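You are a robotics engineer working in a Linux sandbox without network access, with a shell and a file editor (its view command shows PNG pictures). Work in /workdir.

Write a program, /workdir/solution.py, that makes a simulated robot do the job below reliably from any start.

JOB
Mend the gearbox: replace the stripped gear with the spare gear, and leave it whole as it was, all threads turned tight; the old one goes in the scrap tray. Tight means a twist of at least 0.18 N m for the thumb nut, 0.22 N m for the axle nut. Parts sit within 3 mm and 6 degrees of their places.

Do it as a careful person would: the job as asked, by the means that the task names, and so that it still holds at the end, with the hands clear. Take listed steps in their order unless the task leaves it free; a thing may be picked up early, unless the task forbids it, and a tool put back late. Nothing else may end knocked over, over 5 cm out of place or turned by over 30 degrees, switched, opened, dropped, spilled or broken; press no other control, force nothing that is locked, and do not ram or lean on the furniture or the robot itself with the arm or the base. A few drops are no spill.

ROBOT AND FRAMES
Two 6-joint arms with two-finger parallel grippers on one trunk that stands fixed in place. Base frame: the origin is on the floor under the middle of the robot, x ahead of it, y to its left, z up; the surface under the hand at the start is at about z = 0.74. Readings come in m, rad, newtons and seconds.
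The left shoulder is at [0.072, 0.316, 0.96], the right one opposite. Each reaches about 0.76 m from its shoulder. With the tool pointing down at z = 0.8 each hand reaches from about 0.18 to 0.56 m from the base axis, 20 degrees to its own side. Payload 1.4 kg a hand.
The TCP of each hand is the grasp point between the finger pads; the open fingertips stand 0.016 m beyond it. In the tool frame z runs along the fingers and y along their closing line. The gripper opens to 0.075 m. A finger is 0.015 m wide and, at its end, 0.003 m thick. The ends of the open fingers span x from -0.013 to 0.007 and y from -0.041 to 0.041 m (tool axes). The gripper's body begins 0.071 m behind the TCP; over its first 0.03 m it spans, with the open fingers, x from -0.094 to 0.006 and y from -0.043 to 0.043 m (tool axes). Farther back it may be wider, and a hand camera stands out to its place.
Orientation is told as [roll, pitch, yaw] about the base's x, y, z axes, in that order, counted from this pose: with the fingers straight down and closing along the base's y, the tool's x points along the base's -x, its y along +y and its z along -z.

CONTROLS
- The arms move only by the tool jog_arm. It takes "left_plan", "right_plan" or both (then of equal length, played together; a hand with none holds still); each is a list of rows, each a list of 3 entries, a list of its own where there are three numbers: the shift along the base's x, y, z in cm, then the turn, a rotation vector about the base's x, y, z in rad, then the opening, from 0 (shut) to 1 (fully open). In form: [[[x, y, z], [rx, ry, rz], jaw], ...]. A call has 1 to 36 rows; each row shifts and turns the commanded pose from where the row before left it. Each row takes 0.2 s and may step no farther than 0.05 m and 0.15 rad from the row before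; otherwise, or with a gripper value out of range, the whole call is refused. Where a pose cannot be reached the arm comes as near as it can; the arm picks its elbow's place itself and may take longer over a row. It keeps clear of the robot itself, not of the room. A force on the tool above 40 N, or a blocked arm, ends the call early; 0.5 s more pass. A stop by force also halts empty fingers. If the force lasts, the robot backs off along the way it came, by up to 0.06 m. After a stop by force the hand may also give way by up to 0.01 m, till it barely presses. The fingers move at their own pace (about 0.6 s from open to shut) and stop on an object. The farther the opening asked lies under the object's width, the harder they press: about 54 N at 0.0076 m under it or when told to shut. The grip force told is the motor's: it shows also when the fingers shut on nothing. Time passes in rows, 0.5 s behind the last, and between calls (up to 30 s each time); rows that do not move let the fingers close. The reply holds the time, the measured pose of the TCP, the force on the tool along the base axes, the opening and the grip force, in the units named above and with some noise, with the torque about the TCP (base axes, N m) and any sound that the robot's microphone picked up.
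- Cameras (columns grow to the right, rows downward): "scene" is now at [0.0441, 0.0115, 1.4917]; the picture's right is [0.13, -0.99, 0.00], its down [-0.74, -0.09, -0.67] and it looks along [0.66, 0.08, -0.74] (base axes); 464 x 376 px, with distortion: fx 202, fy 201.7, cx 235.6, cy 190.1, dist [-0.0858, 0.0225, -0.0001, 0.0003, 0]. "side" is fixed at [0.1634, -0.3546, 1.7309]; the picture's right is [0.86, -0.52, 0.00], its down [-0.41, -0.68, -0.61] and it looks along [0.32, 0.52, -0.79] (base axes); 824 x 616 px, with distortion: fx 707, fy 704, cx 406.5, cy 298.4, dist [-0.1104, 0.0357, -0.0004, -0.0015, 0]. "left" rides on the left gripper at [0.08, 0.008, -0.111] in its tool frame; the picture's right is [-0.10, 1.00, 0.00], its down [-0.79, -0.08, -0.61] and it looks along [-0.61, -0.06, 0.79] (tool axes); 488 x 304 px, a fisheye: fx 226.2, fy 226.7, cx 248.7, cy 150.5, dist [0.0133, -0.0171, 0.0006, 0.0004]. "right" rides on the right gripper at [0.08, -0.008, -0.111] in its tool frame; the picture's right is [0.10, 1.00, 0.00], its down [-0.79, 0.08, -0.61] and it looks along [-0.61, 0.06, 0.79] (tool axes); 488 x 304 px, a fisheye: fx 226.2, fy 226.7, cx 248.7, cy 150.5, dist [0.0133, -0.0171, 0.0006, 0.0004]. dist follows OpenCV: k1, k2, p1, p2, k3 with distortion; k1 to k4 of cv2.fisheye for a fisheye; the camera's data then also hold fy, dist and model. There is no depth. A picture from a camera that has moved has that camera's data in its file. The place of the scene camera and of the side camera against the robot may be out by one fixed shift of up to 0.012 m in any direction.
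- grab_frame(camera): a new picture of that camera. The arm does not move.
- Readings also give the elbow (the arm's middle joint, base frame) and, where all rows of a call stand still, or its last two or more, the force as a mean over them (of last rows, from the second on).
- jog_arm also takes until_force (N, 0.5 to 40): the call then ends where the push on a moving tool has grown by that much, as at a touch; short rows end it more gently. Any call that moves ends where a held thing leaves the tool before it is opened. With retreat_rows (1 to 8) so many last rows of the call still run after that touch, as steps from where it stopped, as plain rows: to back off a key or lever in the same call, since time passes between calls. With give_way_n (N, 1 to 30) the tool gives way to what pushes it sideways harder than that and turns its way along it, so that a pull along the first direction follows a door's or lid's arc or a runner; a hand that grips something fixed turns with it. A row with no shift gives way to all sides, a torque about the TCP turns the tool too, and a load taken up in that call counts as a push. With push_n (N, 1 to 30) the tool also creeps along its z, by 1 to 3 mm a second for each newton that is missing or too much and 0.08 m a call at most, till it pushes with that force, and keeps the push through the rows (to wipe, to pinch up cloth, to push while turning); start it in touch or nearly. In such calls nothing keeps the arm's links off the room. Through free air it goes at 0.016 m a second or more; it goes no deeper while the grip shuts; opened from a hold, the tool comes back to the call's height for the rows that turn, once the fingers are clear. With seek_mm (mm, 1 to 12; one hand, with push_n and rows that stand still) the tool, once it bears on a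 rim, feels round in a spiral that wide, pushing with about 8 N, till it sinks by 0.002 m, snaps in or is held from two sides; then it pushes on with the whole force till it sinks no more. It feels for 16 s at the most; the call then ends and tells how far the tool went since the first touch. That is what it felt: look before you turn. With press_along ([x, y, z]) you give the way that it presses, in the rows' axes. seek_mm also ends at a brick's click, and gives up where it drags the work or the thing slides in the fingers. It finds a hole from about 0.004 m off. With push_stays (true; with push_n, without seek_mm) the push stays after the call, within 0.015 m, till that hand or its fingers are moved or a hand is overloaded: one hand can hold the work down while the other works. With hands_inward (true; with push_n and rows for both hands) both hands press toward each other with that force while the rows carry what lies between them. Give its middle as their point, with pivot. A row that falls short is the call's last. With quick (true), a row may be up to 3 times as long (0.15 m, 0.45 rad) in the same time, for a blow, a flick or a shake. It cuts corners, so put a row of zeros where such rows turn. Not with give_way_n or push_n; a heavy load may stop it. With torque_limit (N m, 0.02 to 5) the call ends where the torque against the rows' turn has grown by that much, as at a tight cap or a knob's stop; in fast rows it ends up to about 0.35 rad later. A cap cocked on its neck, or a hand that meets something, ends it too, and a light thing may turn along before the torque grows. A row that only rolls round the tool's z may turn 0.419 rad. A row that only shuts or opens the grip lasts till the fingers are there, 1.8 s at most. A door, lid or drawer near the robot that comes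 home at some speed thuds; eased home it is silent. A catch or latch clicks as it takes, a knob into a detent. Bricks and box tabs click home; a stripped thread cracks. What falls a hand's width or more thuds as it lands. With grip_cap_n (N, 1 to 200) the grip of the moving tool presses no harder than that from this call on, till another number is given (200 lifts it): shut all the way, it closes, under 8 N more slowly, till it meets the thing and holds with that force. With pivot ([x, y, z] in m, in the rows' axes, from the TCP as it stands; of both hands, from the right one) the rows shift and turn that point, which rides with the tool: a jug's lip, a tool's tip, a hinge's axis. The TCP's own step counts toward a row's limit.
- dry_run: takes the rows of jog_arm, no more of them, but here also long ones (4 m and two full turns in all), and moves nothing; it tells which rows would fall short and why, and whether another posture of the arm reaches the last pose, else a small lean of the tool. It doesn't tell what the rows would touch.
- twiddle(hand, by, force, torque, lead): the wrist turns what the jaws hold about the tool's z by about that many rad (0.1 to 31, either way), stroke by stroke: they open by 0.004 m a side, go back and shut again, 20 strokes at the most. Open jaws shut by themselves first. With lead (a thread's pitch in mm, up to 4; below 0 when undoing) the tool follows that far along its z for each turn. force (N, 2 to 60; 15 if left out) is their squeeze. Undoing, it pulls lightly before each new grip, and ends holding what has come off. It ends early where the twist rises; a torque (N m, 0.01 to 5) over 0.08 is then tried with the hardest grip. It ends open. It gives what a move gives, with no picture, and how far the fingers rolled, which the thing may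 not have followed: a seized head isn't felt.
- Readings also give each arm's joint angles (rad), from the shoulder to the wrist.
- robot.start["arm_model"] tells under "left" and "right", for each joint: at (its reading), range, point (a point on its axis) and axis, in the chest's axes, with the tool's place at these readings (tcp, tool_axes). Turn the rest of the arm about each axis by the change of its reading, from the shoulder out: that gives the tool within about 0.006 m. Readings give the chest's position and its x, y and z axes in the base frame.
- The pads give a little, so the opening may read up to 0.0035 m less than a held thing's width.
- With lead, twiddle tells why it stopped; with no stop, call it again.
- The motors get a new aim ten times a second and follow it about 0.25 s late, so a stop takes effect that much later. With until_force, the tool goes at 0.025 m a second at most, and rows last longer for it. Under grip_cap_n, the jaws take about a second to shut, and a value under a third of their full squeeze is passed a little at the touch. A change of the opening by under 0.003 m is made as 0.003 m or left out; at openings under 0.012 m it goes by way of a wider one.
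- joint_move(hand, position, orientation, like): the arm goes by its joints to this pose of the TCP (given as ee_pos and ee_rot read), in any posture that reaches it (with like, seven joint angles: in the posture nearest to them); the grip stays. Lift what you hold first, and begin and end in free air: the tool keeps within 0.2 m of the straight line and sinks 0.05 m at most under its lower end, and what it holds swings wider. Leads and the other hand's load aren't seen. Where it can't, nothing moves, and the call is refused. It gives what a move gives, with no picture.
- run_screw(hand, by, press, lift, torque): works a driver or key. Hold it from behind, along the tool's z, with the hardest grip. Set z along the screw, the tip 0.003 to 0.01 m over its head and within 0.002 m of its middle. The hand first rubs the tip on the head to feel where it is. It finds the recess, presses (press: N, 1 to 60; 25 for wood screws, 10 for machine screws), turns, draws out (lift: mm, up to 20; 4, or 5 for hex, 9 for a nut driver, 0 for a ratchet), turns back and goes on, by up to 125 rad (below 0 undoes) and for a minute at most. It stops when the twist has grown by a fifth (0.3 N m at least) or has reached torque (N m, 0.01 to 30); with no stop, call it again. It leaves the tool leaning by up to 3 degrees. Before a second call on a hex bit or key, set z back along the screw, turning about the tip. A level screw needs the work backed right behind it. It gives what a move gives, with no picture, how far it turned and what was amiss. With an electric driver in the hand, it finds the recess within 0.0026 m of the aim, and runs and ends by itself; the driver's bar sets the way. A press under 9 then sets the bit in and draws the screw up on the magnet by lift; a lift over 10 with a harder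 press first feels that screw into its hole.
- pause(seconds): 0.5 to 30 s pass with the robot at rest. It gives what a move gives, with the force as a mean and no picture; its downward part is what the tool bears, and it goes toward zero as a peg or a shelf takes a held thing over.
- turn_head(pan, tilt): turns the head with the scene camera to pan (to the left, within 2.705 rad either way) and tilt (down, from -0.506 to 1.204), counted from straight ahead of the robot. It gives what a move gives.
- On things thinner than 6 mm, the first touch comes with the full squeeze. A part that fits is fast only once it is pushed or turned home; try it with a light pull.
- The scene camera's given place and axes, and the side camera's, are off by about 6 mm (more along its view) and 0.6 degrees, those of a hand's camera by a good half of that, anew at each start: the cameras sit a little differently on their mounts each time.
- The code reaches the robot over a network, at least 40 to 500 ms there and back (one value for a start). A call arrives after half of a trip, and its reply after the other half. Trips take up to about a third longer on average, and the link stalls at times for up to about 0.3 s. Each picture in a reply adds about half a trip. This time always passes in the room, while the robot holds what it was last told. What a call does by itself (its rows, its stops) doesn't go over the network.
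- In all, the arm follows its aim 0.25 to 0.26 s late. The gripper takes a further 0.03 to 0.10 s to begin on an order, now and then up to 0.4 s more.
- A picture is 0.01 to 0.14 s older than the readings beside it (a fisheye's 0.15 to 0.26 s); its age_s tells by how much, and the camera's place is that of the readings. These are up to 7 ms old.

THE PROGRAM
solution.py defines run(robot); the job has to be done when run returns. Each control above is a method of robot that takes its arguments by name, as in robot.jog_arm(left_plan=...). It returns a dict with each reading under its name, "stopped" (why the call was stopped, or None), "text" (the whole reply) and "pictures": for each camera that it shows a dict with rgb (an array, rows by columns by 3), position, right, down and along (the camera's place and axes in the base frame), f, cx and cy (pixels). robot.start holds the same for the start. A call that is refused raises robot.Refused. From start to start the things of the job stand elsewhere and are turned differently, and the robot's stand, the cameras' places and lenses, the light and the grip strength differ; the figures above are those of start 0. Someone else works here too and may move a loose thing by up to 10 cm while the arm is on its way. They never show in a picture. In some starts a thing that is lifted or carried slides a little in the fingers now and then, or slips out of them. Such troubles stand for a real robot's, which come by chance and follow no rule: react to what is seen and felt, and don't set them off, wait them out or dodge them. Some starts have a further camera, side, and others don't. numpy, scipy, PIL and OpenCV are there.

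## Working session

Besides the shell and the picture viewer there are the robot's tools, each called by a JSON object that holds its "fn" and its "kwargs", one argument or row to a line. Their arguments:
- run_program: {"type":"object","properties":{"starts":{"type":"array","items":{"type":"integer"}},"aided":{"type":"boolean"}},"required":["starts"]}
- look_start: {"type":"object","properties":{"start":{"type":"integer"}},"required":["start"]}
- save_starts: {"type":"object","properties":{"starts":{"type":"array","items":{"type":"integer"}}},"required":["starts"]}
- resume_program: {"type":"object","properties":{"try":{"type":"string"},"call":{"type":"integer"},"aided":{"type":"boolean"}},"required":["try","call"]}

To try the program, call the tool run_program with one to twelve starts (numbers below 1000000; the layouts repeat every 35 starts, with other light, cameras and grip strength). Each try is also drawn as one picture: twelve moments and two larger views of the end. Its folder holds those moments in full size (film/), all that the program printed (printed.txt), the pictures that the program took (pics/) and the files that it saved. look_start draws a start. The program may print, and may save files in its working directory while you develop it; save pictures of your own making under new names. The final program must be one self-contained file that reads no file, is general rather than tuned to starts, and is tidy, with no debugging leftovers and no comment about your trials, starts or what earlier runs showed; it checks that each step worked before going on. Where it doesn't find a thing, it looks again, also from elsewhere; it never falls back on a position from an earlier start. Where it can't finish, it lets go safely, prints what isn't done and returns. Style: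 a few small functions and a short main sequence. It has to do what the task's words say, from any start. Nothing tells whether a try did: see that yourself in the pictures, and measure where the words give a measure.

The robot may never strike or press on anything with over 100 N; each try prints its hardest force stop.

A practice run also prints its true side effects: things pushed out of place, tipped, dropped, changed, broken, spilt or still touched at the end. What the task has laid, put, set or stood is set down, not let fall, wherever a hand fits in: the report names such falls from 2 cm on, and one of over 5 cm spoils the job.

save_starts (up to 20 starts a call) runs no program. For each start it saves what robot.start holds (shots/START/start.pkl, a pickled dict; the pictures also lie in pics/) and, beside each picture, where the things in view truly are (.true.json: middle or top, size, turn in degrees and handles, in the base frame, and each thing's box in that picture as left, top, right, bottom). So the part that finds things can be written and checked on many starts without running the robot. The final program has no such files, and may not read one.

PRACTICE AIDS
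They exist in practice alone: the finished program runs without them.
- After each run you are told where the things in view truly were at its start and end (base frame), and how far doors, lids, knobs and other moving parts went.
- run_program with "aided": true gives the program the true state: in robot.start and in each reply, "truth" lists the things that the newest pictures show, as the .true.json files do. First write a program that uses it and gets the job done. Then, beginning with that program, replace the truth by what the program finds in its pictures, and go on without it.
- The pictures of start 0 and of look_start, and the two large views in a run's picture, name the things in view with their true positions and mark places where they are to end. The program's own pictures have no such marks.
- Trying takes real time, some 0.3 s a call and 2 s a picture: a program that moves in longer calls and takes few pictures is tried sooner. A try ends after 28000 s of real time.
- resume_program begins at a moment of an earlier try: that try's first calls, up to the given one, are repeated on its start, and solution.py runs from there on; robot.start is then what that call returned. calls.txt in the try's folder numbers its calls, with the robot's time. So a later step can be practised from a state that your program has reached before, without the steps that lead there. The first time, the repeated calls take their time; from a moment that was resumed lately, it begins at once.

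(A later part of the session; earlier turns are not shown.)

View /workdir/tmp/a.png

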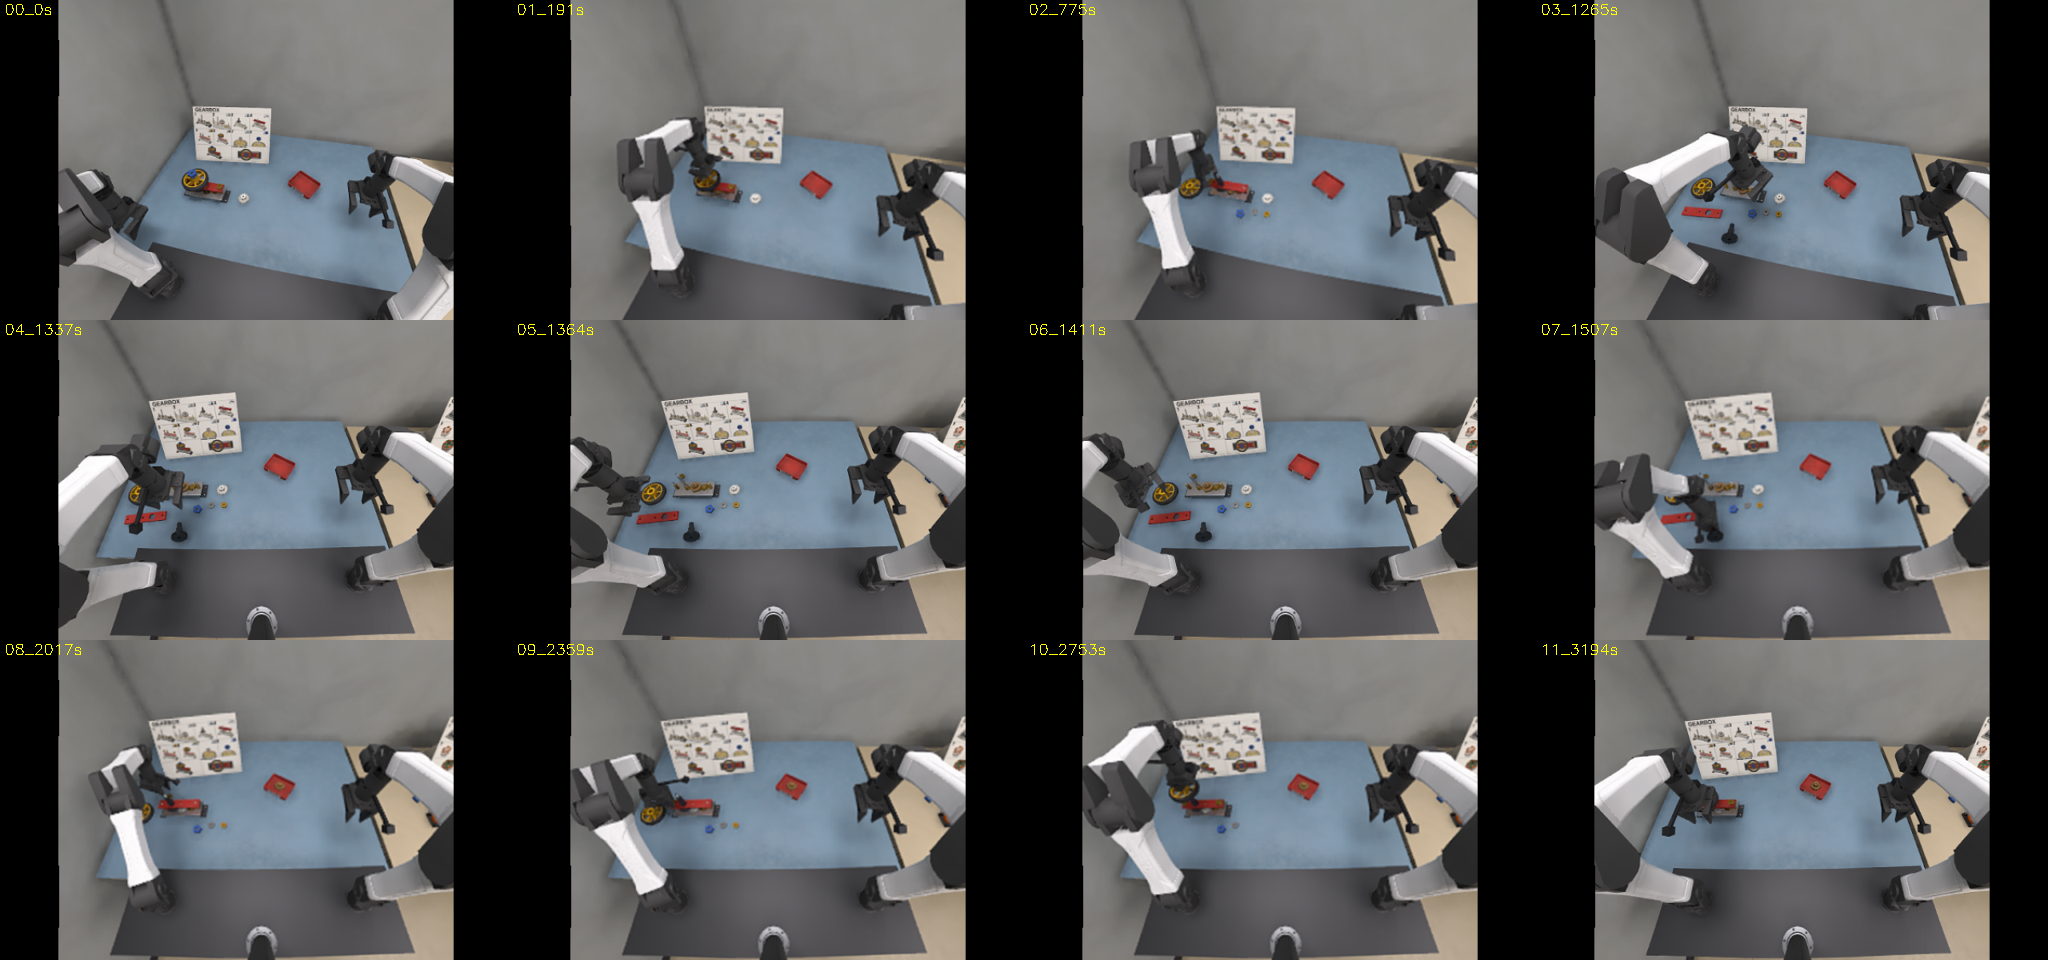

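```bash
cd /workdir && ls && wc -l src/*.py solution.py
```

```text
__pycache__
attic
build.py
dev.py
list.txt
mont.py
mounts.pkl
old
old2
ov.py
pics
rows.py
runs
seg.sh
shots
solution.py
src
start0
summ.py
tmp
tools_list.py
tools_list2.py
   275 src/arm.py
   217 src/bench.py
   819 src/job.py
    98 src/parts.py
   511 src/vis.py
  1910 solution.py
  3830 total
```

```bash
cd /workdir && cat src/arm.py
```

```text
from parts import *


# ---------------------------------------------------------------- the arms

DOWN = np.diag([-1., 1., -1.])
JOINTS = [0, 1, 3, 4, 5, 6]
LAG = np.array([[8, 26, 13, 19, 16, 15], [8, 33, 19, 20, 16.5, 15]]) / 1e3  # by friction, going up and down
STIFFNESS = np.array([80, 80, 80, 10, 10, 10])  # N m for each rad
MOUNTS = {'left': pose([.0805, .0078, -.1105], rotation([-.4966, -.5473, 1.6017])),
          'right': pose([.0806, -.0080, -.1115], rotation([-.5335, -.4835, 1.4155]))}
FINGER = np.array([[7.5, 2.26, 13.3], [7.5, 6.93, -13.2], [7.5, 23.1, -52.2],  # the front face's outer edge
                   [-45.6, 0, -45], [-7.25, 0, 16], [7.5, 0, 13.3]]) / 1e3
WRIST = pose([-0.044, 0, -0.185])  # in the tool's frame
OPEN = 0.075

# what a pose has to leave: to each joint's limit and to a straight elbow (rad), and to other things (m)
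Margins = namedtuple('Margins', 'joint elbow gap')
ROOMY, EASY = Margins(0.15, 0.9, 0.012), Margins(0.1, 0.75, 0.006)
BARELY, CRAMPED = Margins(0.05, 0.65, 0.004), Margins(0.05, 0.65, 0.002)


class Failed(Exception):
    """A step that could not be done."""


def hand_pose(p, yaw, lean=0.0):
    """The tool at p, turned by yaw, its fingers leaning away from the camera by lean."""
    return pose(p, rotation([0, 0, yaw]) @ rotation([0, -lean, 0]) @ DOWN)


def lean_of(T):
    return np.arctan2(-T[2, 0], -T[2, 2])


def on_finger(points, sign, opening):
    return (points + [0, opening / 2, 0]) * [1, sign, 1]


@lru_cache(16)
def hand_points(opening):
    """Points on the fingers, the gripper's body and its camera, in the tool's frame."""
    levels = np.array([[-9, 3, 16], [-26, 7, -13], [-55, 18, -40], [-94, 25, -56]]) / 1e3
    levels = np.vstack([np.linspace(a, b, 5) for a, b in zip(levels, levels[1:])])
    finger = np.array([[x, y, z] for back, outer, z in levels for x in np.linspace(back, .0075, 9) for y in (0, outer)])
    grid = lambda x, y, z: np.stack(np.meshgrid(x, y, z), -1).reshape(-1, 3) / 1e3
    return np.vstack([on_finger(finger, 1, opening), on_finger(finger, -1, opening),
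                      grid(np.linspace(-94, 7, 11), np.linspace(-46, 46, 10), [-71]),
                      grid([-94, 7], [-46, 0, 46], np.linspace(-220, -100, 5)),
                      grid(np.linspace(15, 98, 9), [-22, -11, 0, 11, 22], [-100])])


def fit_fingers(view, nominal, shift):
    """Fit a hand's camera to its open fingers, beginning shift off its nominal pose; how well both show, and the pose."""
    spans = [(0, 1, .1, .9, 14), (1, 2, .1, .9, 20), (3, 4, .25, .85, 20), (5, 0, .2, .8, 4)]
    points = np.vstack([FINGER[a] + np.linspace(t0, t1, n)[:, None] * (FINGER[b] - FINGER[a])
                        for a, b, t0, t1, n in spans])
    along = np.vstack([np.tile(unit(FINGER[b] - FINGER[a]) / 500, (n, 1)) for a, b, _, _, n in spans])
    X = np.vstack([on_finger(points, sign, OPEN) for sign in (1, -1)])
    along = np.vstack([along * [sign, 1, sign] for sign in (1, -1)])
    view.T, sides = nominal @ pose(shift), np.tile([[LIGHT], [BLACK]], len(X))
    so_far = difference(view.T, nominal)
    for reach in (10, 4, 2):
        normal = normals(view, X, along)[0]
        step, sure = settle(-jacobian(view, X, normal, view.T[:3, 3]), find_edges(view, X, normal, sides, reach),
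                            2.0, np.repeat([0.0025, 0.005], 3), so_far, reach)
        so_far += step
        view.T = moved(view.T, step)
    return min(half.mean() for half in np.split(sure, 2)), view.T


class Chain:
    """Kinematics of one arm."""

    def __init__(self, start, side):
        m, chest = start['arm_model'][side], np.array(start['chest position'])
        self.zero, self.limits = np.array(m['at'])[JOINTS], np.array(m['range'])[JOINTS]
        self.points, self.axes = np.array(m['point'])[JOINTS] + chest, unit(np.array(m['axis'])[JOINTS])
        self.tool = pose(m['tcp'] + chest, Rot.from_matrix(np.array(m['tool_axes']).T).as_matrix())

    def forward(self, q, point=np.zeros(3)):
        """The tool's pose, and the Jacobian of a point in the tool."""
        T, points, axes = np.eye(4), [], []
        for on_axis, axis, angle in zip(self.points, self.axes, q - self.zero):
            points.append(apply(T, on_axis))
            axes.append(T[:3, :3] @ axis)
            R = rotation(axis * angle)
            T = T @ pose(on_axis - R @ on_axis, R)
        T, axes = T @ self.tool, np.array(axes)
        return T, np.vstack([np.cross(axes, apply(T, point) - points).T, axes.T])

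    def inverse(self, T, q, point=np.zeros(3), margins=Margins(0.03, 0.6, 0)):
        """Joint angles near q that put a point in the tool where T has it, the tool turned as nearly so as can be."""
        weight = np.array([1, 1, 1, .03, .03, .03])
        low, high = self.limits[:, 0] + margins.joint, self.limits[:, 1] - margins.joint
        low[2] = margins.elbow  # a straight elbow spoils the aim and the force readings
        q = np.clip(q, low, high)
        for _ in range(40):
            here, J = self.forward(q, point)
            error, J = difference(T @ pose(point), here @ pose(point)) * weight, J * weight[:, None]
            step = np.linalg.solve(J.T @ J + 1e-6 * np.eye(6), J.T @ error)
            J[:, ((q <= low) & (step < 0)) | ((q >= high) & (step > 0))] = 0
            step = np.linalg.solve(J.T @ J + 1e-6 * np.eye(6), J.T @ error)
            if np.abs(step).max() < 1e-5:
                break
            q = np.clip(q + step * min(1, 0.3 / np.abs(step).max()), low, high)
        return q

    def bearing(self, p):
        x, y = p[:2] - self.points[0, :2]
        return np.arctan2(y, x)


class Arm:
    """One arm. Its poses are true ones: the readings, corrected by the wrist's error as its camera last showed it."""

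    def __init__(self, robot, side):
        self.robot, self.side, self.chain = robot, side, Chain(robot.start, side)
        self.mount, self.error, self.sign = MOUNTS[side], np.zeros(6), 1 if side == 'left' else -1
        self.opening, self.rows, self.point, self.load = OPEN, [], np.zeros(3), 0.0
        self.read(robot.start)
        self.aim = self.reading

    def read(self, reply):
        get = lambda name: np.array(reply[f'{self.side}_{name}'])
        self.stopped = reply['stopped'] or ('out of reach' if 'out of reach' in reply['text'] else None)
        self.width, self.force, self.torque = float(get('width')), get('wrist_force'), get('torque')
        read = pose(get('ee_pos'), Rot.from_euler('xyz', get('ee_rot')).as_matrix() @ DOWN)
        q = get('joint angles')[JOINTS]
        T, J = self.chain.forward(q)
        JW = J.T * [100, 100, 100, 1, 1, 1]
        self.q = q + np.linalg.solve(JW @ J + np.eye(6), JW @ difference(read, T))
        self.reading = pose(read[:3, 3], self.chain.forward(self.q)[0][:3, :3])

    def heading(self, T):
        return np.kron(np.eye(2), rotation([0, 0, self.chain.bearing((T @ WRIST)[:3, 3])]))

    def offset(self, T, error):
        return moved(T @ WRIST, self.heading(T) @ error) @ inv(WRIST)

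    @property
    def tool(self):
        return self.offset(self.reading, self.error)

    def correct(self, tool):
        self.error = self.heading(self.reading).T @ difference(tool @ WRIST, self.reading @ WRIST)

    def as_read(self, T):
        return self.offset(T, -self.error)

    def shortfall(self, T, margins):
        """By how much the tool would miss T, with these margins kept."""
        T, bearing = self.as_read(T), self.chain.bearing(T[:3, 3])
        guess = np.array([-bearing, 0.7, 1.4, 1.0, 1.57, wrapped(yaw_of(T) - bearing)])
        q = self.chain.inverse(T, guess, np.zeros(3), margins)
        return norm(difference(T, self.chain.forward(q)[0]))

    def way(self, goal):
        """Place, yaw and lean of the tool at close steps on a straight way to goal, the hand turning by its front."""
        a, b = (np.r_[T[:3, 3], yaw_of(T), lean_of(T)] for T in (self.tool, goal))
        for end in (a, b):
            end[3] = self.chain.bearing(end) + wrapped(end[3] - self.chain.bearing(end))
        return np.linspace(a, b, 2 + int(max(norm(b[:2] - a[:2]) / 0.01, norm(b[3:] - a[3:]) / 0.08)))

    def meets_robot(self, goal):
        """Whether the robot's body would keep the tool from coming down to goal."""
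        way = self.way(raised(goal, 0.065))
        poses = [hand_pose(w[:3], *w[3:]) for w in way[[len(way) // 2, -1]]] + [goal]
        aims = [self.aim] + [self.as_read(T) for T in poses]
        rows = [self.row(difference(b, a)) for a, b in zip(aims, aims[1:])]
        answer = self.robot.dry_run(**{self.side + '_plan': rows})['text']
        return f' {len(rows)} (' in answer and 'other arm' not in answer

    def picture(self):
        return View(self.robot.grab_frame(camera=self.side)['pictures'][self.side])

    def view(self):
        """A picture from the hand, with the gripper itself marked as not free."""
        view, tool = self.picture(), self.tool
        view.T = tool @ self.mount
        root = np.array([[7.5, 24, -52], [7.5, 25, -66], [-70, 24, -70], [-70, 0, -70], [7.5, 0, -66]]) / 1e3
        tip = FINGER[[0, 1, 4, 5]] + [0, 0, 0.001]
        patches = [on_finger(patch, sign, self.width) for sign in (-1, 1)
                   for patch in (np.vstack([tip, [-.026, 0, -.013]]), np.vstack([FINGER[1:5], root]))]
        patches.append(np.array([[x, y * (0.045 + 0.3 * self.width), z] for y in np.linspace(-1, 1, 7)
                                 for x, z in ((0.008, -0.058), (0.008, -0.13))]))
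        for patch in patches:
            hull = cv2.convexHull(np.round(view.project(apply(tool, patch))).astype(np.int32))
            cv2.fillPoly(view.free, [hull], 0)
            cv2.polylines(view.free, [hull], True, 0, 3)
        return view

    def calibrate(self):
        """Find how the camera sits on the hand, from the outlines of the open fingers; how well they showed."""
        view, shifts = self.picture(), product((0, -0.005, 0.005), (0, -0.005, 0.005), (0, -0.008, 0.008))
        fits = [fit_fingers(view, MOUNTS[self.side], shift) for shift in shifts]
        found, self.mount = max(fits, key=lambda fit: fit[0])
        return found

    def resync(self):
        """Put the command where the arm is."""
        here = self.reading
        angles = Rot.from_matrix(here[:3, :3] @ DOWN).as_euler('xyz')
        try:
            self.read(self.robot.joint_move(hand=self.side, position=here[:3, 3].tolist(), orientation=angles.tolist()))
            self.aim = here
        except self.robot.Refused:
            self.aim = here if self.stopped else self.aim
        if norm((self.reading - here)[:3, 3]) > 0.003:
            self.read(self.robot.pause(seconds=0.5))

    def row(self, d):
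        return [np.round(d[:3] * 100, 7).tolist(), np.round(d[3:], 7).tolist(), float(self.opening / OPEN)]

    def queue(self, aims):
        """Add rows that run through these commanded poses."""
        for T in aims:
            d = difference(T, self.aim)
            n = int(max(norm(d[:3]) / 0.045, norm(d[3:]) / 0.145)) + 1
            self.rows += [self.row(d / n)] * n
            self.aim = T

    def play(self, aims=(), **options):
        """Run the queued rows, then these commanded poses; True unless the call was stopped."""
        self.queue(aims)
        rows, self.rows = self.rows, []
        for i in range(0, len(rows), 36):
            self.read(self.robot.jog_arm(**{self.side + '_plan': rows[i:i + 36]}, **options))
            if self.stopped:
                return False
        return True

    def leading(self, path):
        """Commands for a path of joint angles, each joint led by as much as friction and load make it lag."""
        path = np.array([self.q] + list(path))
        ahead = path[np.minimum(np.arange(1, len(path)) + 1, len(path) - 1)] - path[:-1]
        way, aims = np.zeros(6), []
        for q, step in zip(path[1:], ahead):
            way = np.where(np.abs(step) > 1e-5, np.sign(step), way) * (np.ptp(path, axis=0) > 0.002)
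            sag = self.load * self.chain.forward(q, self.point)[1][2] / STIFFNESS
            lead = q + way * np.where(way > 0, *LAG) + abs(way) * sag
            aims.append(self.chain.forward(np.clip(lead, *(self.chain.limits.T + [[0.003], [-0.003]])))[0])
        return aims

    def follow(self, path, rest=2, **options):
        aims = self.leading(path)
        return self.play(aims + aims[-1:] * rest, **options)

    def joints(self, poses):
        path = [self.q]
        for T in poses:
            path.append(self.chain.inverse(self.as_read(T), path[-1], self.point))
        return path[1:]

    def eased(self, poses, speed):
        """A pose for each row on the way through these, gently starting and ending."""
        poses = [self.tool] + list(poses)
        steps = [difference(b, a) for a, b in zip(poses, poses[1:])]
        time = np.cumsum([0] + [max(norm(d[:3]) / speed, norm(d[3:]) / 0.13) + 1e-6 for d in steps])
        s = np.linspace(0, 1, int(1.5 * time[-1]) + 3)[1:]
        index = np.interp(s * s * (3 - 2 * s) * time[-1], time, range(len(time))) * (1 - 1e-9)
        return [moved(poses[int(k)], steps[int(k)] * (k % 1)) for k in index]

    def go(self, *poses, speed=0.03, **options):
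        return self.follow(self.joints(self.eased(poses, speed)), **options)

    def nudge(self, shift):
        """A small level shift of the working point by the wrist alone, whose joints move finest."""
        step = np.zeros(6)
        step[3:5] = np.linalg.solve(self.chain.forward(self.q, self.point)[1][:2, 3:5], shift[:2])
        self.follow([self.q + step * s for s in (0.5, 1)])

    def grip(self, opening, **options):
        self.opening = opening
        self.play([self.aim] * 2, **options)
```

```bash
cd /workdir && sed -n 1,420p src/job.py
```

```text
from bench import *


# ---------------------------------------------------------------- finding the things

class Lost(Failed):
    """A loose part is not to be found, or can't be gripped where it lies."""


def on_table(T):
    return upright([*T[:2, 3], TABLE_Z], yaw_of(T))


def wake(bench, arm):
    """Raise the open hand and learn how its camera sits."""
    arm.resync()
    bench.move(arm, raised(arm.tool, 0.97 - arm.tool[2, 3]))
    for y, yaw in ((0.2, -0.9), (0.12, -1.4), (0.3, -0.3)):
        bench.move(arm, hand_pose([0.28, y * arm.sign, 0.97], yaw * arm.sign))
        if arm.calibrate() > SEEN:
            return
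    raise Failed(f'the {arm.side} camera does not show the fingers')


def gearbox_poses(bench, view):
    """Where the gearbox may stand: under something like its axle nut, turned so that its bridge lies on red."""
    nut, bridge = bench.parts['axle nut'], bench.parts['bridge']
    level = np.array([0, 0, nut.seat[2, 3]])
    end = apply(bridge.seat, np.array([[x, y, 0.01] for x in (-0.015, 0.015) for y in np.linspace(-0.09, -0.03, 7)]))
    for _, T in likely_poses(view, nut, np.array([0.5, view.T[1, 3], TABLE_Z]) + level, 0.25, [], ANY):
        poses = [upright(T[:3, 3] - level, yaw) for yaw in np.radians(np.arange(0, 360, 3))]
        red = [view.likeness[view.pixels(view.project(apply(G, end)))][:, RED].mean() for G in poses]
        yield poses[np.argmax(ndimage.gaussian_filter1d(red, 2, mode='wrap'))]


def find_gearbox(bench):
    arm, whole = bench.left, [part for part in bench.parts.values() if part.name not in ('spare gear', 'tray')]
    for y in (0.26, 0.1, 0.34):
        bench.travel(arm, hand_pose([0.41, y, 0.99], 0, 0.35))
        view = arm.view()
        for T in list(gearbox_poses(bench, view)):
            bench.mounted, arm.error = whole, np.zeros(6)
            for part in whole:
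                part.T = T @ part.seat
            bench.fit(view, arm, None, ADRIFT, WIDE)
            if (bench.gearbox_found() or 0) > SEEN:
                return
        bench.mounted, arm.error = [], np.zeros(6)
        for part in whole:
            part.T = None
    raise Failed('the gearbox was not found')


def square_up(bench):
    """Look at the gearbox from several places, and set its pose so that the hand's way between them agrees."""
    arm, seen, read = bench.left, [], []
    for offset in ([-0.04, -0.05, 0.2], [-0.04, 0.05, 0.2], [-0.04, -0.05, 0.2], [-0.04, -0.16, 0.2]):
        bench.travel(arm, hand_pose(bench.frame.T[:3, 3] + offset, 0, 0.15))
        view = arm.view()
        bench.fit(view, arm, None, ADRIFT, WIDE)
        for part in (bench.parts['wheel'], bench.parts['axle nut']):
            examine(view, part, [part.T], bench.standing(part), ON_SEAT)
        bench.fit(view, arm)
        if (bench.gearbox_found() or 0) > SEEN:
            seen.append(apply(inv(bench.frame.T), arm.tool[:3, 3])[:2] @ [1, 1j])
            read.append(arm.reading[:2, 3] @ [1, 1j])
        if len(seen) > 1:
            yaw = np.angle(np.vdot(np.array(seen) - np.mean(seen), np.array(read) - np.mean(read)))
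            origin = np.mean(read) - np.mean(seen) * np.exp(1j * yaw)
            change = upright([origin.real, origin.imag, TABLE_Z], yaw) @ inv(bench.frame.T)
            arm.correct(change @ arm.tool)
            for part in bench.mounted:
                part.T = change @ part.T
    if len(seen) < 3:
        raise Failed('the gearbox could not be measured')


def views_of_table(bench):
    """Pictures of the table from the head and, from more and more places, from the left hand."""
    yield bench.overview()
    if not bench.held:
        bench.left.opening = OPEN
        for x, y, yaw in ((-0.02, 0, 0), (0.03, -0.08, 1.5), (-0.12, -0.15, -0.5), (-0.18, -0.1, 0), (-0.15, 0.05, 0.8),
                          (0.03, 0.08, -1.5), (-0.17, 0.08, -1.6)):
            bench.travel(bench.left, hand_pose(bench.frame.T[:3, 3] + [x, y, 0.22], yaw, 0.15))
            yield bench.look(bench.left)
            yield bench.overview()
    for pan in (0.4, -0.4, 0.0):
        bench.robot.turn_head(pan=pan, tilt=1.0)
        yield bench.overview()


def upright_poses(bench, part):
    """Poses in which a loose thing may stand on the table: the last one known, then what ever more pictures suggest."""
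    if part.T is not None and not part.upset:
        yield part.T
    part.T = None
    for view in views_of_table(bench):
        for score, T in likely_poses(view, part, np.array([0.5, 0.18, TABLE_Z]), 0.52, bench.standing()):
            if score > 0.35:
                part.upset = False
                yield T
                part.T = None


def vantages(bench, part, p):
    """Arms and poses from which a part at p can be seen closely."""
    heights = height_map(bench.standing(), 0.012)
    for arm, lean, off in product(bench.arms, (0.15, -0.3, 0.6, 0.85), (0.7, -0.7, 1.5, -1.5, 0)):
        tool = hand_pose(p, arm.chain.bearing(p) + off, lean) @ pose([0, 0, -0.045 - part.height / 2])
        tool = raised(tool, lift_needed(heights, tool, OPEN) + 0.012)
        if bench.has_room(arm, tool, OPEN, heights, BARELY):
            yield arm, tool


def inspect(bench, part, p):
    """Look closely at a place from two sides; whether the part lies there, and if so note how."""
    part.T, views = None, []
    for arm, tool in list(islice(vantages(bench, part, p), 2)):
        arm.opening = OPEN
        bench.travel(arm, tool)
        views.append(bench.look(arm))
    T = find_lie(views, part, p, bench.standing())
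    if T is not None and part.reversible and T[2, 2] < 0:
        T = T @ pose([0, 0, part.height], rotation([0, np.pi, 0]))
    part.upset = T is None or T[2, 2] < 0.97 or T[2, 3] > TABLE_Z + 0.006
    part.T = T if part.upset else on_table(T)
    return T is not None


def stray_poses(bench, part):
    """Poses of a part that may lie in any way: where it was last known, then where most pictures have its colour."""
    if part.T is not None and inspect(bench, part, apply(part.T, part.middle)):
        yield part.T
    part.T = None
    votes = [(p, 1 if view.fisheye else 0.2) for view in views_of_table(bench)
             for p in stray_places(view, part, bench.standing()) if 0.17 < p[0] < 0.72]
    for _ in range(8):
        if votes:
            best = max(votes, key=lambda vote: sum(weight for p, weight in votes if norm(p - vote[0]) < 0.03))[0]
            votes = [vote for vote in votes if norm(vote[0] - best) > 0.04]
            if inspect(bench, part, best):
                yield part.T


def sight(bench, arm, part, reach=NEAR):
    """Whether a picture from where the hand is shows the loose thing, where it was thought to be or near there.

    If its edges show well nowhere, faint ones will do where its colour bears them out."""
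    view, guess, others = bench.look(arm), part.T, bench.standing(part)
    error, slack = arm.error, TRACKED if arm is bench.left else ADRIFT
    near_by = [] if part.upset else likely_poses(view, part, guess[:3, 3], 0.12, others)
    guesses = [guess] + [T if part.is_long else upright(T[:3, 3], yaw_of(guess)) for _, T in near_by]
    for allowance, part.T in product((0, 0.14), guesses):
        arm.error = error
        bench.fit(view, arm, part, slack, reach)
        find_turn(view, part, others)
        arm.error = error
        bench.fit(view, arm, part, slack, reach)
        if part.shown > 15 and part.found > SEEN - allowance * (part.upset or colour_gain(view, part, others) > 0.75):
            return True
    arm.error, part.T = error, guess
    return False


# ---------------------------------------------------------------- taking from the table

Grasp = namedtuple('Grasp', 'arm tool width opening as_wished')
LEANS = np.radians([-34, 47])  # as far as the hand can lean near the table


def grasp_yaw(bench, arm, lean, part, T, heights, margins):
    """The handiest yaw, if any, for gripping a part that stands at T in the way it has to be held on its seat."""
    bearing, period = arm.chain.bearing(T[:3, 3]), part.period or 0.25
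    first = wrapped(yaw_of(T) + bench.hand_yaw(part) - yaw_of(bench.seat(part)) - bearing, period)
    for off in sorted(first + period * np.arange(-8, 9), key=abs):
        tool = grasp_pose(part, T[:3, 3], bearing + off, lean)
        if abs(off) < 2 and bench.has_room(arm, tool, part.opening, heights, margins):
            return bearing + off


def ways_round(bench, part):
    """Cost, arm, tool pose and width of the grips on a part that lies in any way; the cheap ones can set it upright."""
    axis = part.T[:3, 1 if part.is_long else 2]
    yaws, leans = np.arctan2(axis[1], axis[0]) + np.arange(24) * np.pi / 12, np.r_[np.linspace(*LEANS, 10), 0.9]
    waists, stations = enumerate(part.waists), (0, -0.025, 0.025, -0.055, 0.055) if part.is_long else (0,)
    for (rank, (z, width, angle)), y, arm, yaw, lean in product(waists, stations, bench.arms, yaws, leans):
        tool = hand_pose(apply(part.T, np.array([0, y, z])), yaw, lean) @ pose(-PAD)
        off = abs(wrapped(yaw - arm.chain.bearing(tool[:3, 3])))
        askew = np.arcsin(min(1, abs(tool[:3, 1] @ axis)))
        if off < 2 and abs(askew - angle) < 0.55:
            upright_at = lean_of(inv(part.T) @ tool)
            tilt_left = abs(upright_at - np.clip(upright_at, *LEANS)) + 2 * askew
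            awkward = 0.2 * abs(lean) + 0.1 * abs(upright_at) + 0.05 * off + 0.2 * rank + 0.3 * (arm is bench.right)
            for x in (0, -0.004, 0.004):
                unsure = 6 * abs(y) + 1000 * abs(x) + 40 * max(0, abs(askew - angle) - 0.3)
                yield tilt_left + awkward + unsure, arm, tool @ pose([x, 0, 0]), width


def makeshift(bench, part):
    """The best grasp that a part allows as it lies, or None."""
    costs = {ROOMY: 0, EASY: 0.3, BARELY: 0.5, CRAMPED: 3}
    heights = {margins: np.maximum(height_map(bench.standing(part), margins.gap),
                                   height_map([part], min(margins.gap, 0.004))) for margins in costs}
    choices = sorted(product(ways_round(bench, part), costs), key=lambda choice: choice[0][0] + costs[choice[1]])
    for (_, arm, tool, width), margins in choices:
        opening, waist = min(width + (0.01 if margins is CRAMPED else 0.018), OPEN), apply(tool, PAD)
        tool = raised(tool, lift_needed(heights[margins], tool, opening))
        if (apply(tool, hand_points(opening))[:, 2].min() < waist[2] - 0.002
                and bench.has_room(arm, tool, opening, heights[margins], margins)):
            return Grasp(arm, tool, width, opening, False)


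def choose_grasp(bench, part, arm, lean):
    """The grasp with this arm and lean if the part can be had so, else a makeshift."""
    heights = height_map(bench.standing(part), EASY.gap)
    yaw = None if part.upset else grasp_yaw(bench, arm, lean, part, part.T, heights, EASY)
    if yaw is None:
        return makeshift(bench, part)
    return Grasp(arm, grasp_pose(part, part.T[:3, 3], yaw, lean), part.width, part.opening, True)


def hover_over(bench, part, arm, lean):
    """Stand a hand over a loose part and see it there; the grasp for it, or None."""
    for _ in range(3):
        grasp, guess = choose_grasp(bench, part, arm, lean), part.T
        if grasp is None:
            return None
        grasp.arm.opening, top = grasp.opening, apply(guess, part.hull)[:, 2].max()
        bench.travel(grasp.arm, raised(grasp.tool, max(0.035, top + 0.028 - grasp.tool[2, 3])))
        if not sight(bench, grasp.arm, part):
            return None
        shift, turn = np.split(difference(part.T, guess), 2)
        if norm(shift) < 0.006 and (part.upset or norm(turn) < 0.15):
            follow = pose(shift) if part.upset else part.T @ inv(guess)
            return grasp._replace(tool=follow @ grasp.tool)


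def locate(bench, part, arm, lean):
    """Find a loose part and stand a hand over it; return how that hand is to take it."""
    bench.loosen(part)
    seen = None
    for search in (stray_poses, upright_poses) if part.upset else (upright_poses, stray_poses):
        for part.T in search(bench, part) if seen is None else ():
            grasp = hover_over(bench, part, arm, lean)
            if grasp:
                return grasp
            seen = part.T if search is stray_poses and seen is None else seen
    part.T, part.upset = seen, True
    raise Lost(f'the {part.name} is nowhere to be had')


def come_to(bench, arm, goal):
    bench.move(arm, goal, speed=0.006)
    bench.trim(arm, goal, 0.0015)
    if arm.tool[2, 3] > goal[2, 3] + 0.006:
        bench.barred.append(goal)
        bench.move(arm, raised(arm.tool, 0.02), speed=0.01)
        raise Failed('something is in the way of the fingers')


def take(bench, arm, part, width):
    opening = arm.opening
    arm.grip(0, grip_cap_n=200)
    if abs(arm.width - width) > 0.006:
        bench.barred.append(arm.tool)
        arm.grip(opening)
        raise Failed(f'the fingers missed the {part.name}')
    bench.hold(arm, part)


def fetch(bench, part, arm, lean):
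    """Take a loose part with this arm and lean, first setting it upright or elsewhere if it can't be had so."""
    for _ in range(6):
        grasp = locate(bench, part, arm, lean)
        part.upset = True
        come_to(bench, grasp.arm, grasp.tool)
        take(bench, grasp.arm, part, grasp.width)
        bench.move(grasp.arm, raised(grasp.arm.tool, 0.025), speed=0.01)
        if grasp.as_wished:
            return
        bench.check_hold(grasp.arm)
        park(bench, arm, lean)
    raise Failed(f'the {part.name} could not be gripped as needed')


# ---------------------------------------------------------------- setting down

def stance(part, in_hand):
    """The pose in which a hand at yaw 0 leaves its part at the table's origin, as upright as the hand can lean."""
    T = hand_pose(np.zeros(3), 0, np.clip(lean_of(inv(in_hand)), *LEANS)) @ in_hand
    T[:3, 3] -= [*apply(T, part.middle)[:2], apply(T, part.points)[:, 2].min() - TABLE_Z]
    return raised(T, max(0, lift_needed(height_map([], 0), T @ inv(in_hand), part.opening) - 0.003))


def is_upright(T):
    return T[2, 2] > 0.985


def spots_near(near, handing_over):
    """Places on the table, the nearest first; the strip that both arms reach is kept for a hand-over."""
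    end, start = (0.09, 0.04) if handing_over else (0.62, 0.16)
    spots = [np.array([x, y, 0]) for x in np.arange(0.28, 0.55, 0.02) for y in np.arange(-0.16, end, 0.02)]
    outlying = lambda p: max(0, start - p[1]) + max(0, abs(p[0] - 0.4) - 0.08)
    return sorted(spots, key=lambda p: norm((p - near)[:2]) + 2 * outlying(p))


def free_spot(bench, part, in_hand, arm, near, next_arm, next_lean):
    """A pose on the table in which a part can be left by this arm, and taken again with the next arm and lean."""
    stood, spots = stance(part, in_hand), spots_near(near, bench.right in (arm, next_arm))
    others = bench.standing(part) + bench.taken
    future = others + list(bench.reserved.values())
    for things, gap, margins in ((future, 0.028, ROOMY), (future, 0.014, ROOMY), (others, 0.014, EASY)):
        wide, close = height_map(things, gap), height_map(things, margins.gap)
        has_room = lambda tool: bench.has_room(arm, tool, part.opening, close, margins)
        for p, off in product(spots, (0, 0.5, -0.5, 1, -1, 1.5, -1.5)):
            T = upright(p, arm.chain.bearing(p) + off) @ stood
            X, tool = apply(T, part.hull), T @ inv(in_hand)
            if (X[:, 0].min() > 0.245 and X[:, 1].max() < bench.frame.T[1, 3] + 0.25
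                    and wide[cells(X)].max() < TABLE_Z + 0.001 and has_room(tool)):
                leaning_back = hand_pose(tool[:3, 3] + [0, 0, 0.01], yaw_of(tool), LEANS[int(lean_of(tool) < 0)])
                if (has_room(leaning_back) if not is_upright(T)
                        else grasp_yaw(bench, next_arm, next_lean, part, on_table(T), close, margins) is not None):
                    return T
    raise Failed(f'there is no free spot for the {part.name}')


def reserve_spot(bench, part):
    seat = bench.seat(part)
    in_hand = inv(grasp_pose(part, seat[:3, 3], bench.hand_yaw(part), part.lean)) @ seat
    spot = free_spot(bench, part, in_hand, bench.left, seat[:3, 3] + [0, 0.15, 0], bench.left, part.lean)
    bench.reserved[part] = part.stand_in(spot)


def set_down(bench, T):
    """From just above, lower the held part to the pose T and leave it there; False if something is in the way."""
    arm, part = bench.holder, bench.held
    for depth in (0.004, 0.009, 0.014):
        goal = raised(T, -depth) @ inv(bench.in_hand)
        bench.move(arm, goal, speed=0.006)
        if arm.tool[2, 3] > goal[2, 3] + 0.002:
            break
    stands = arm.tool @ bench.in_hand
    if stands[2, 3] > T[2, 3] + 0.008:
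        bench.move(arm, raised(arm.tool, 0.03), speed=0.01)
        return False
    part.upset = not is_upright(T)
    part.T = stands if part.upset else on_table(stands)
    bench.let_go(arm)
    return True


def park(bench, next_arm, next_lean):
    """Leave the held part on a spot that is seen to be bare, for that arm to take again with that lean."""
    arm, part = bench.holder, bench.held
    near = bench.reserved.pop(part, part).T[:3, 3]
    for attempt in range(4):
        T = free_spot(bench, part, bench.in_hand, arm, near, next_arm, next_lean)
        bench.travel(arm, raised(T, 0.04) @ inv(bench.in_hand))
        view = bench.check_hold(arm)
        if (attempt == 3 or is_bare(view, apply(T, part.hull), bench.standing() + [part])) and set_down(bench, T):
            bench.parked += [part] * (not part.upset)
            return bench.rest(arm) if arm is not next_arm else None
        bench.taken.append(part.stand_in(T))
    raise Failed(f'something is in the way of the {part.name}')


# ---------------------------------------------------------------- off and on the gearbox

# where to aim, try after try: in steps along and across the hand, and in shares of a part's span of turns
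SHIFTS = [(0, 0), (1, 0), (0, 0), (-1, 0), (2, 0), (0, 1), (0, -1), (1, 1), (1, -1), (-2, 0), (3, 0), (-1, 1), (-1, -1)]
SHIFTS += [shift[::-1] for shift in SHIFTS]
TURNS = (0, 0, 0, 0.1, -0.1, 0.25, -0.25, 0, 0.4, -0.4, 0.5)


def plan_hold(bench, part):
    """Choose the hand's lean at a part's seat and, for a nut, the widest span of yaws through which it can turn so.

    At the least of a nut's leans the wrist stands right over it, and the arm's long links keep still."""
    top = bench.seat(part)[:3, 3] + [0, 0, part.run]
    sweep = yaw_of(bench.frame.T) + np.radians(np.arange(part.sweep[0], part.sweep[1] + 1, 5))
    yaws, leans = (sweep, [10, 15, 20, 25]) if part.pitch else (np.array([bench.hand_yaw(part)]), [0, 10, 20])
    for margins, lean in product((EASY, BARELY), np.radians(leans)):
        spans, count = ndimage.label([bench.left.shortfall(grasp_pose(part, top, yaw, lean), margins) < 0.005
                                      for yaw in yaws])
        span = max((yaws[spans == k + 1] for k in range(count)), key=len, default=[])
        if len(span) > len(yaws) / 2:
            part.lean, part.span = lean, (span[0], span[-1])
            return
    raise Failed(f'the {part.name} is out of reach')


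def overlook(bench):
    """Put the open left hand where its camera shows the whole gearbox."""
    bench.left.opening = OPEN
    bench.travel(bench.left, hand_pose(bench.frame.T[:3, 3] + [-0.04, -0.04, 0.2], 0, 0.15))


def height_on_pin(bench, part):
    """How far above its seat a part is on its pin, as the left hand sees it from where it is; None if it isn't on."""
    bench.loosen(part)
    known, seat = part.T, bench.seat(part)
    part.T = seat = seat if known is None or part.is_long else upright(seat[:3, 3], yaw_of(known))
    guesses = [raised(seat, height) for height in np.arange(0, part.clear - part.seat[2, 3], 0.005)]
    if examine(bench.look(bench.left), part, guesses, bench.standing(part), ON_PIN):
        return (part.T - seat)[2, 3]
    part.T = known


def is_on_pin(bench, part):
    if part in bench.parked or any(np.array_equal(p.seat, part.seat) for p in bench.mounted):
        return part in bench.mounted
    if part.T is not None and norm((part.T - bench.seat(part))[:2, 3]) > 0.1:
        return False
    overlook(bench)
    return height_on_pin(bench, part) is not None


def is_seated(bench, part):
    height = height_on_pin(bench, part)
```

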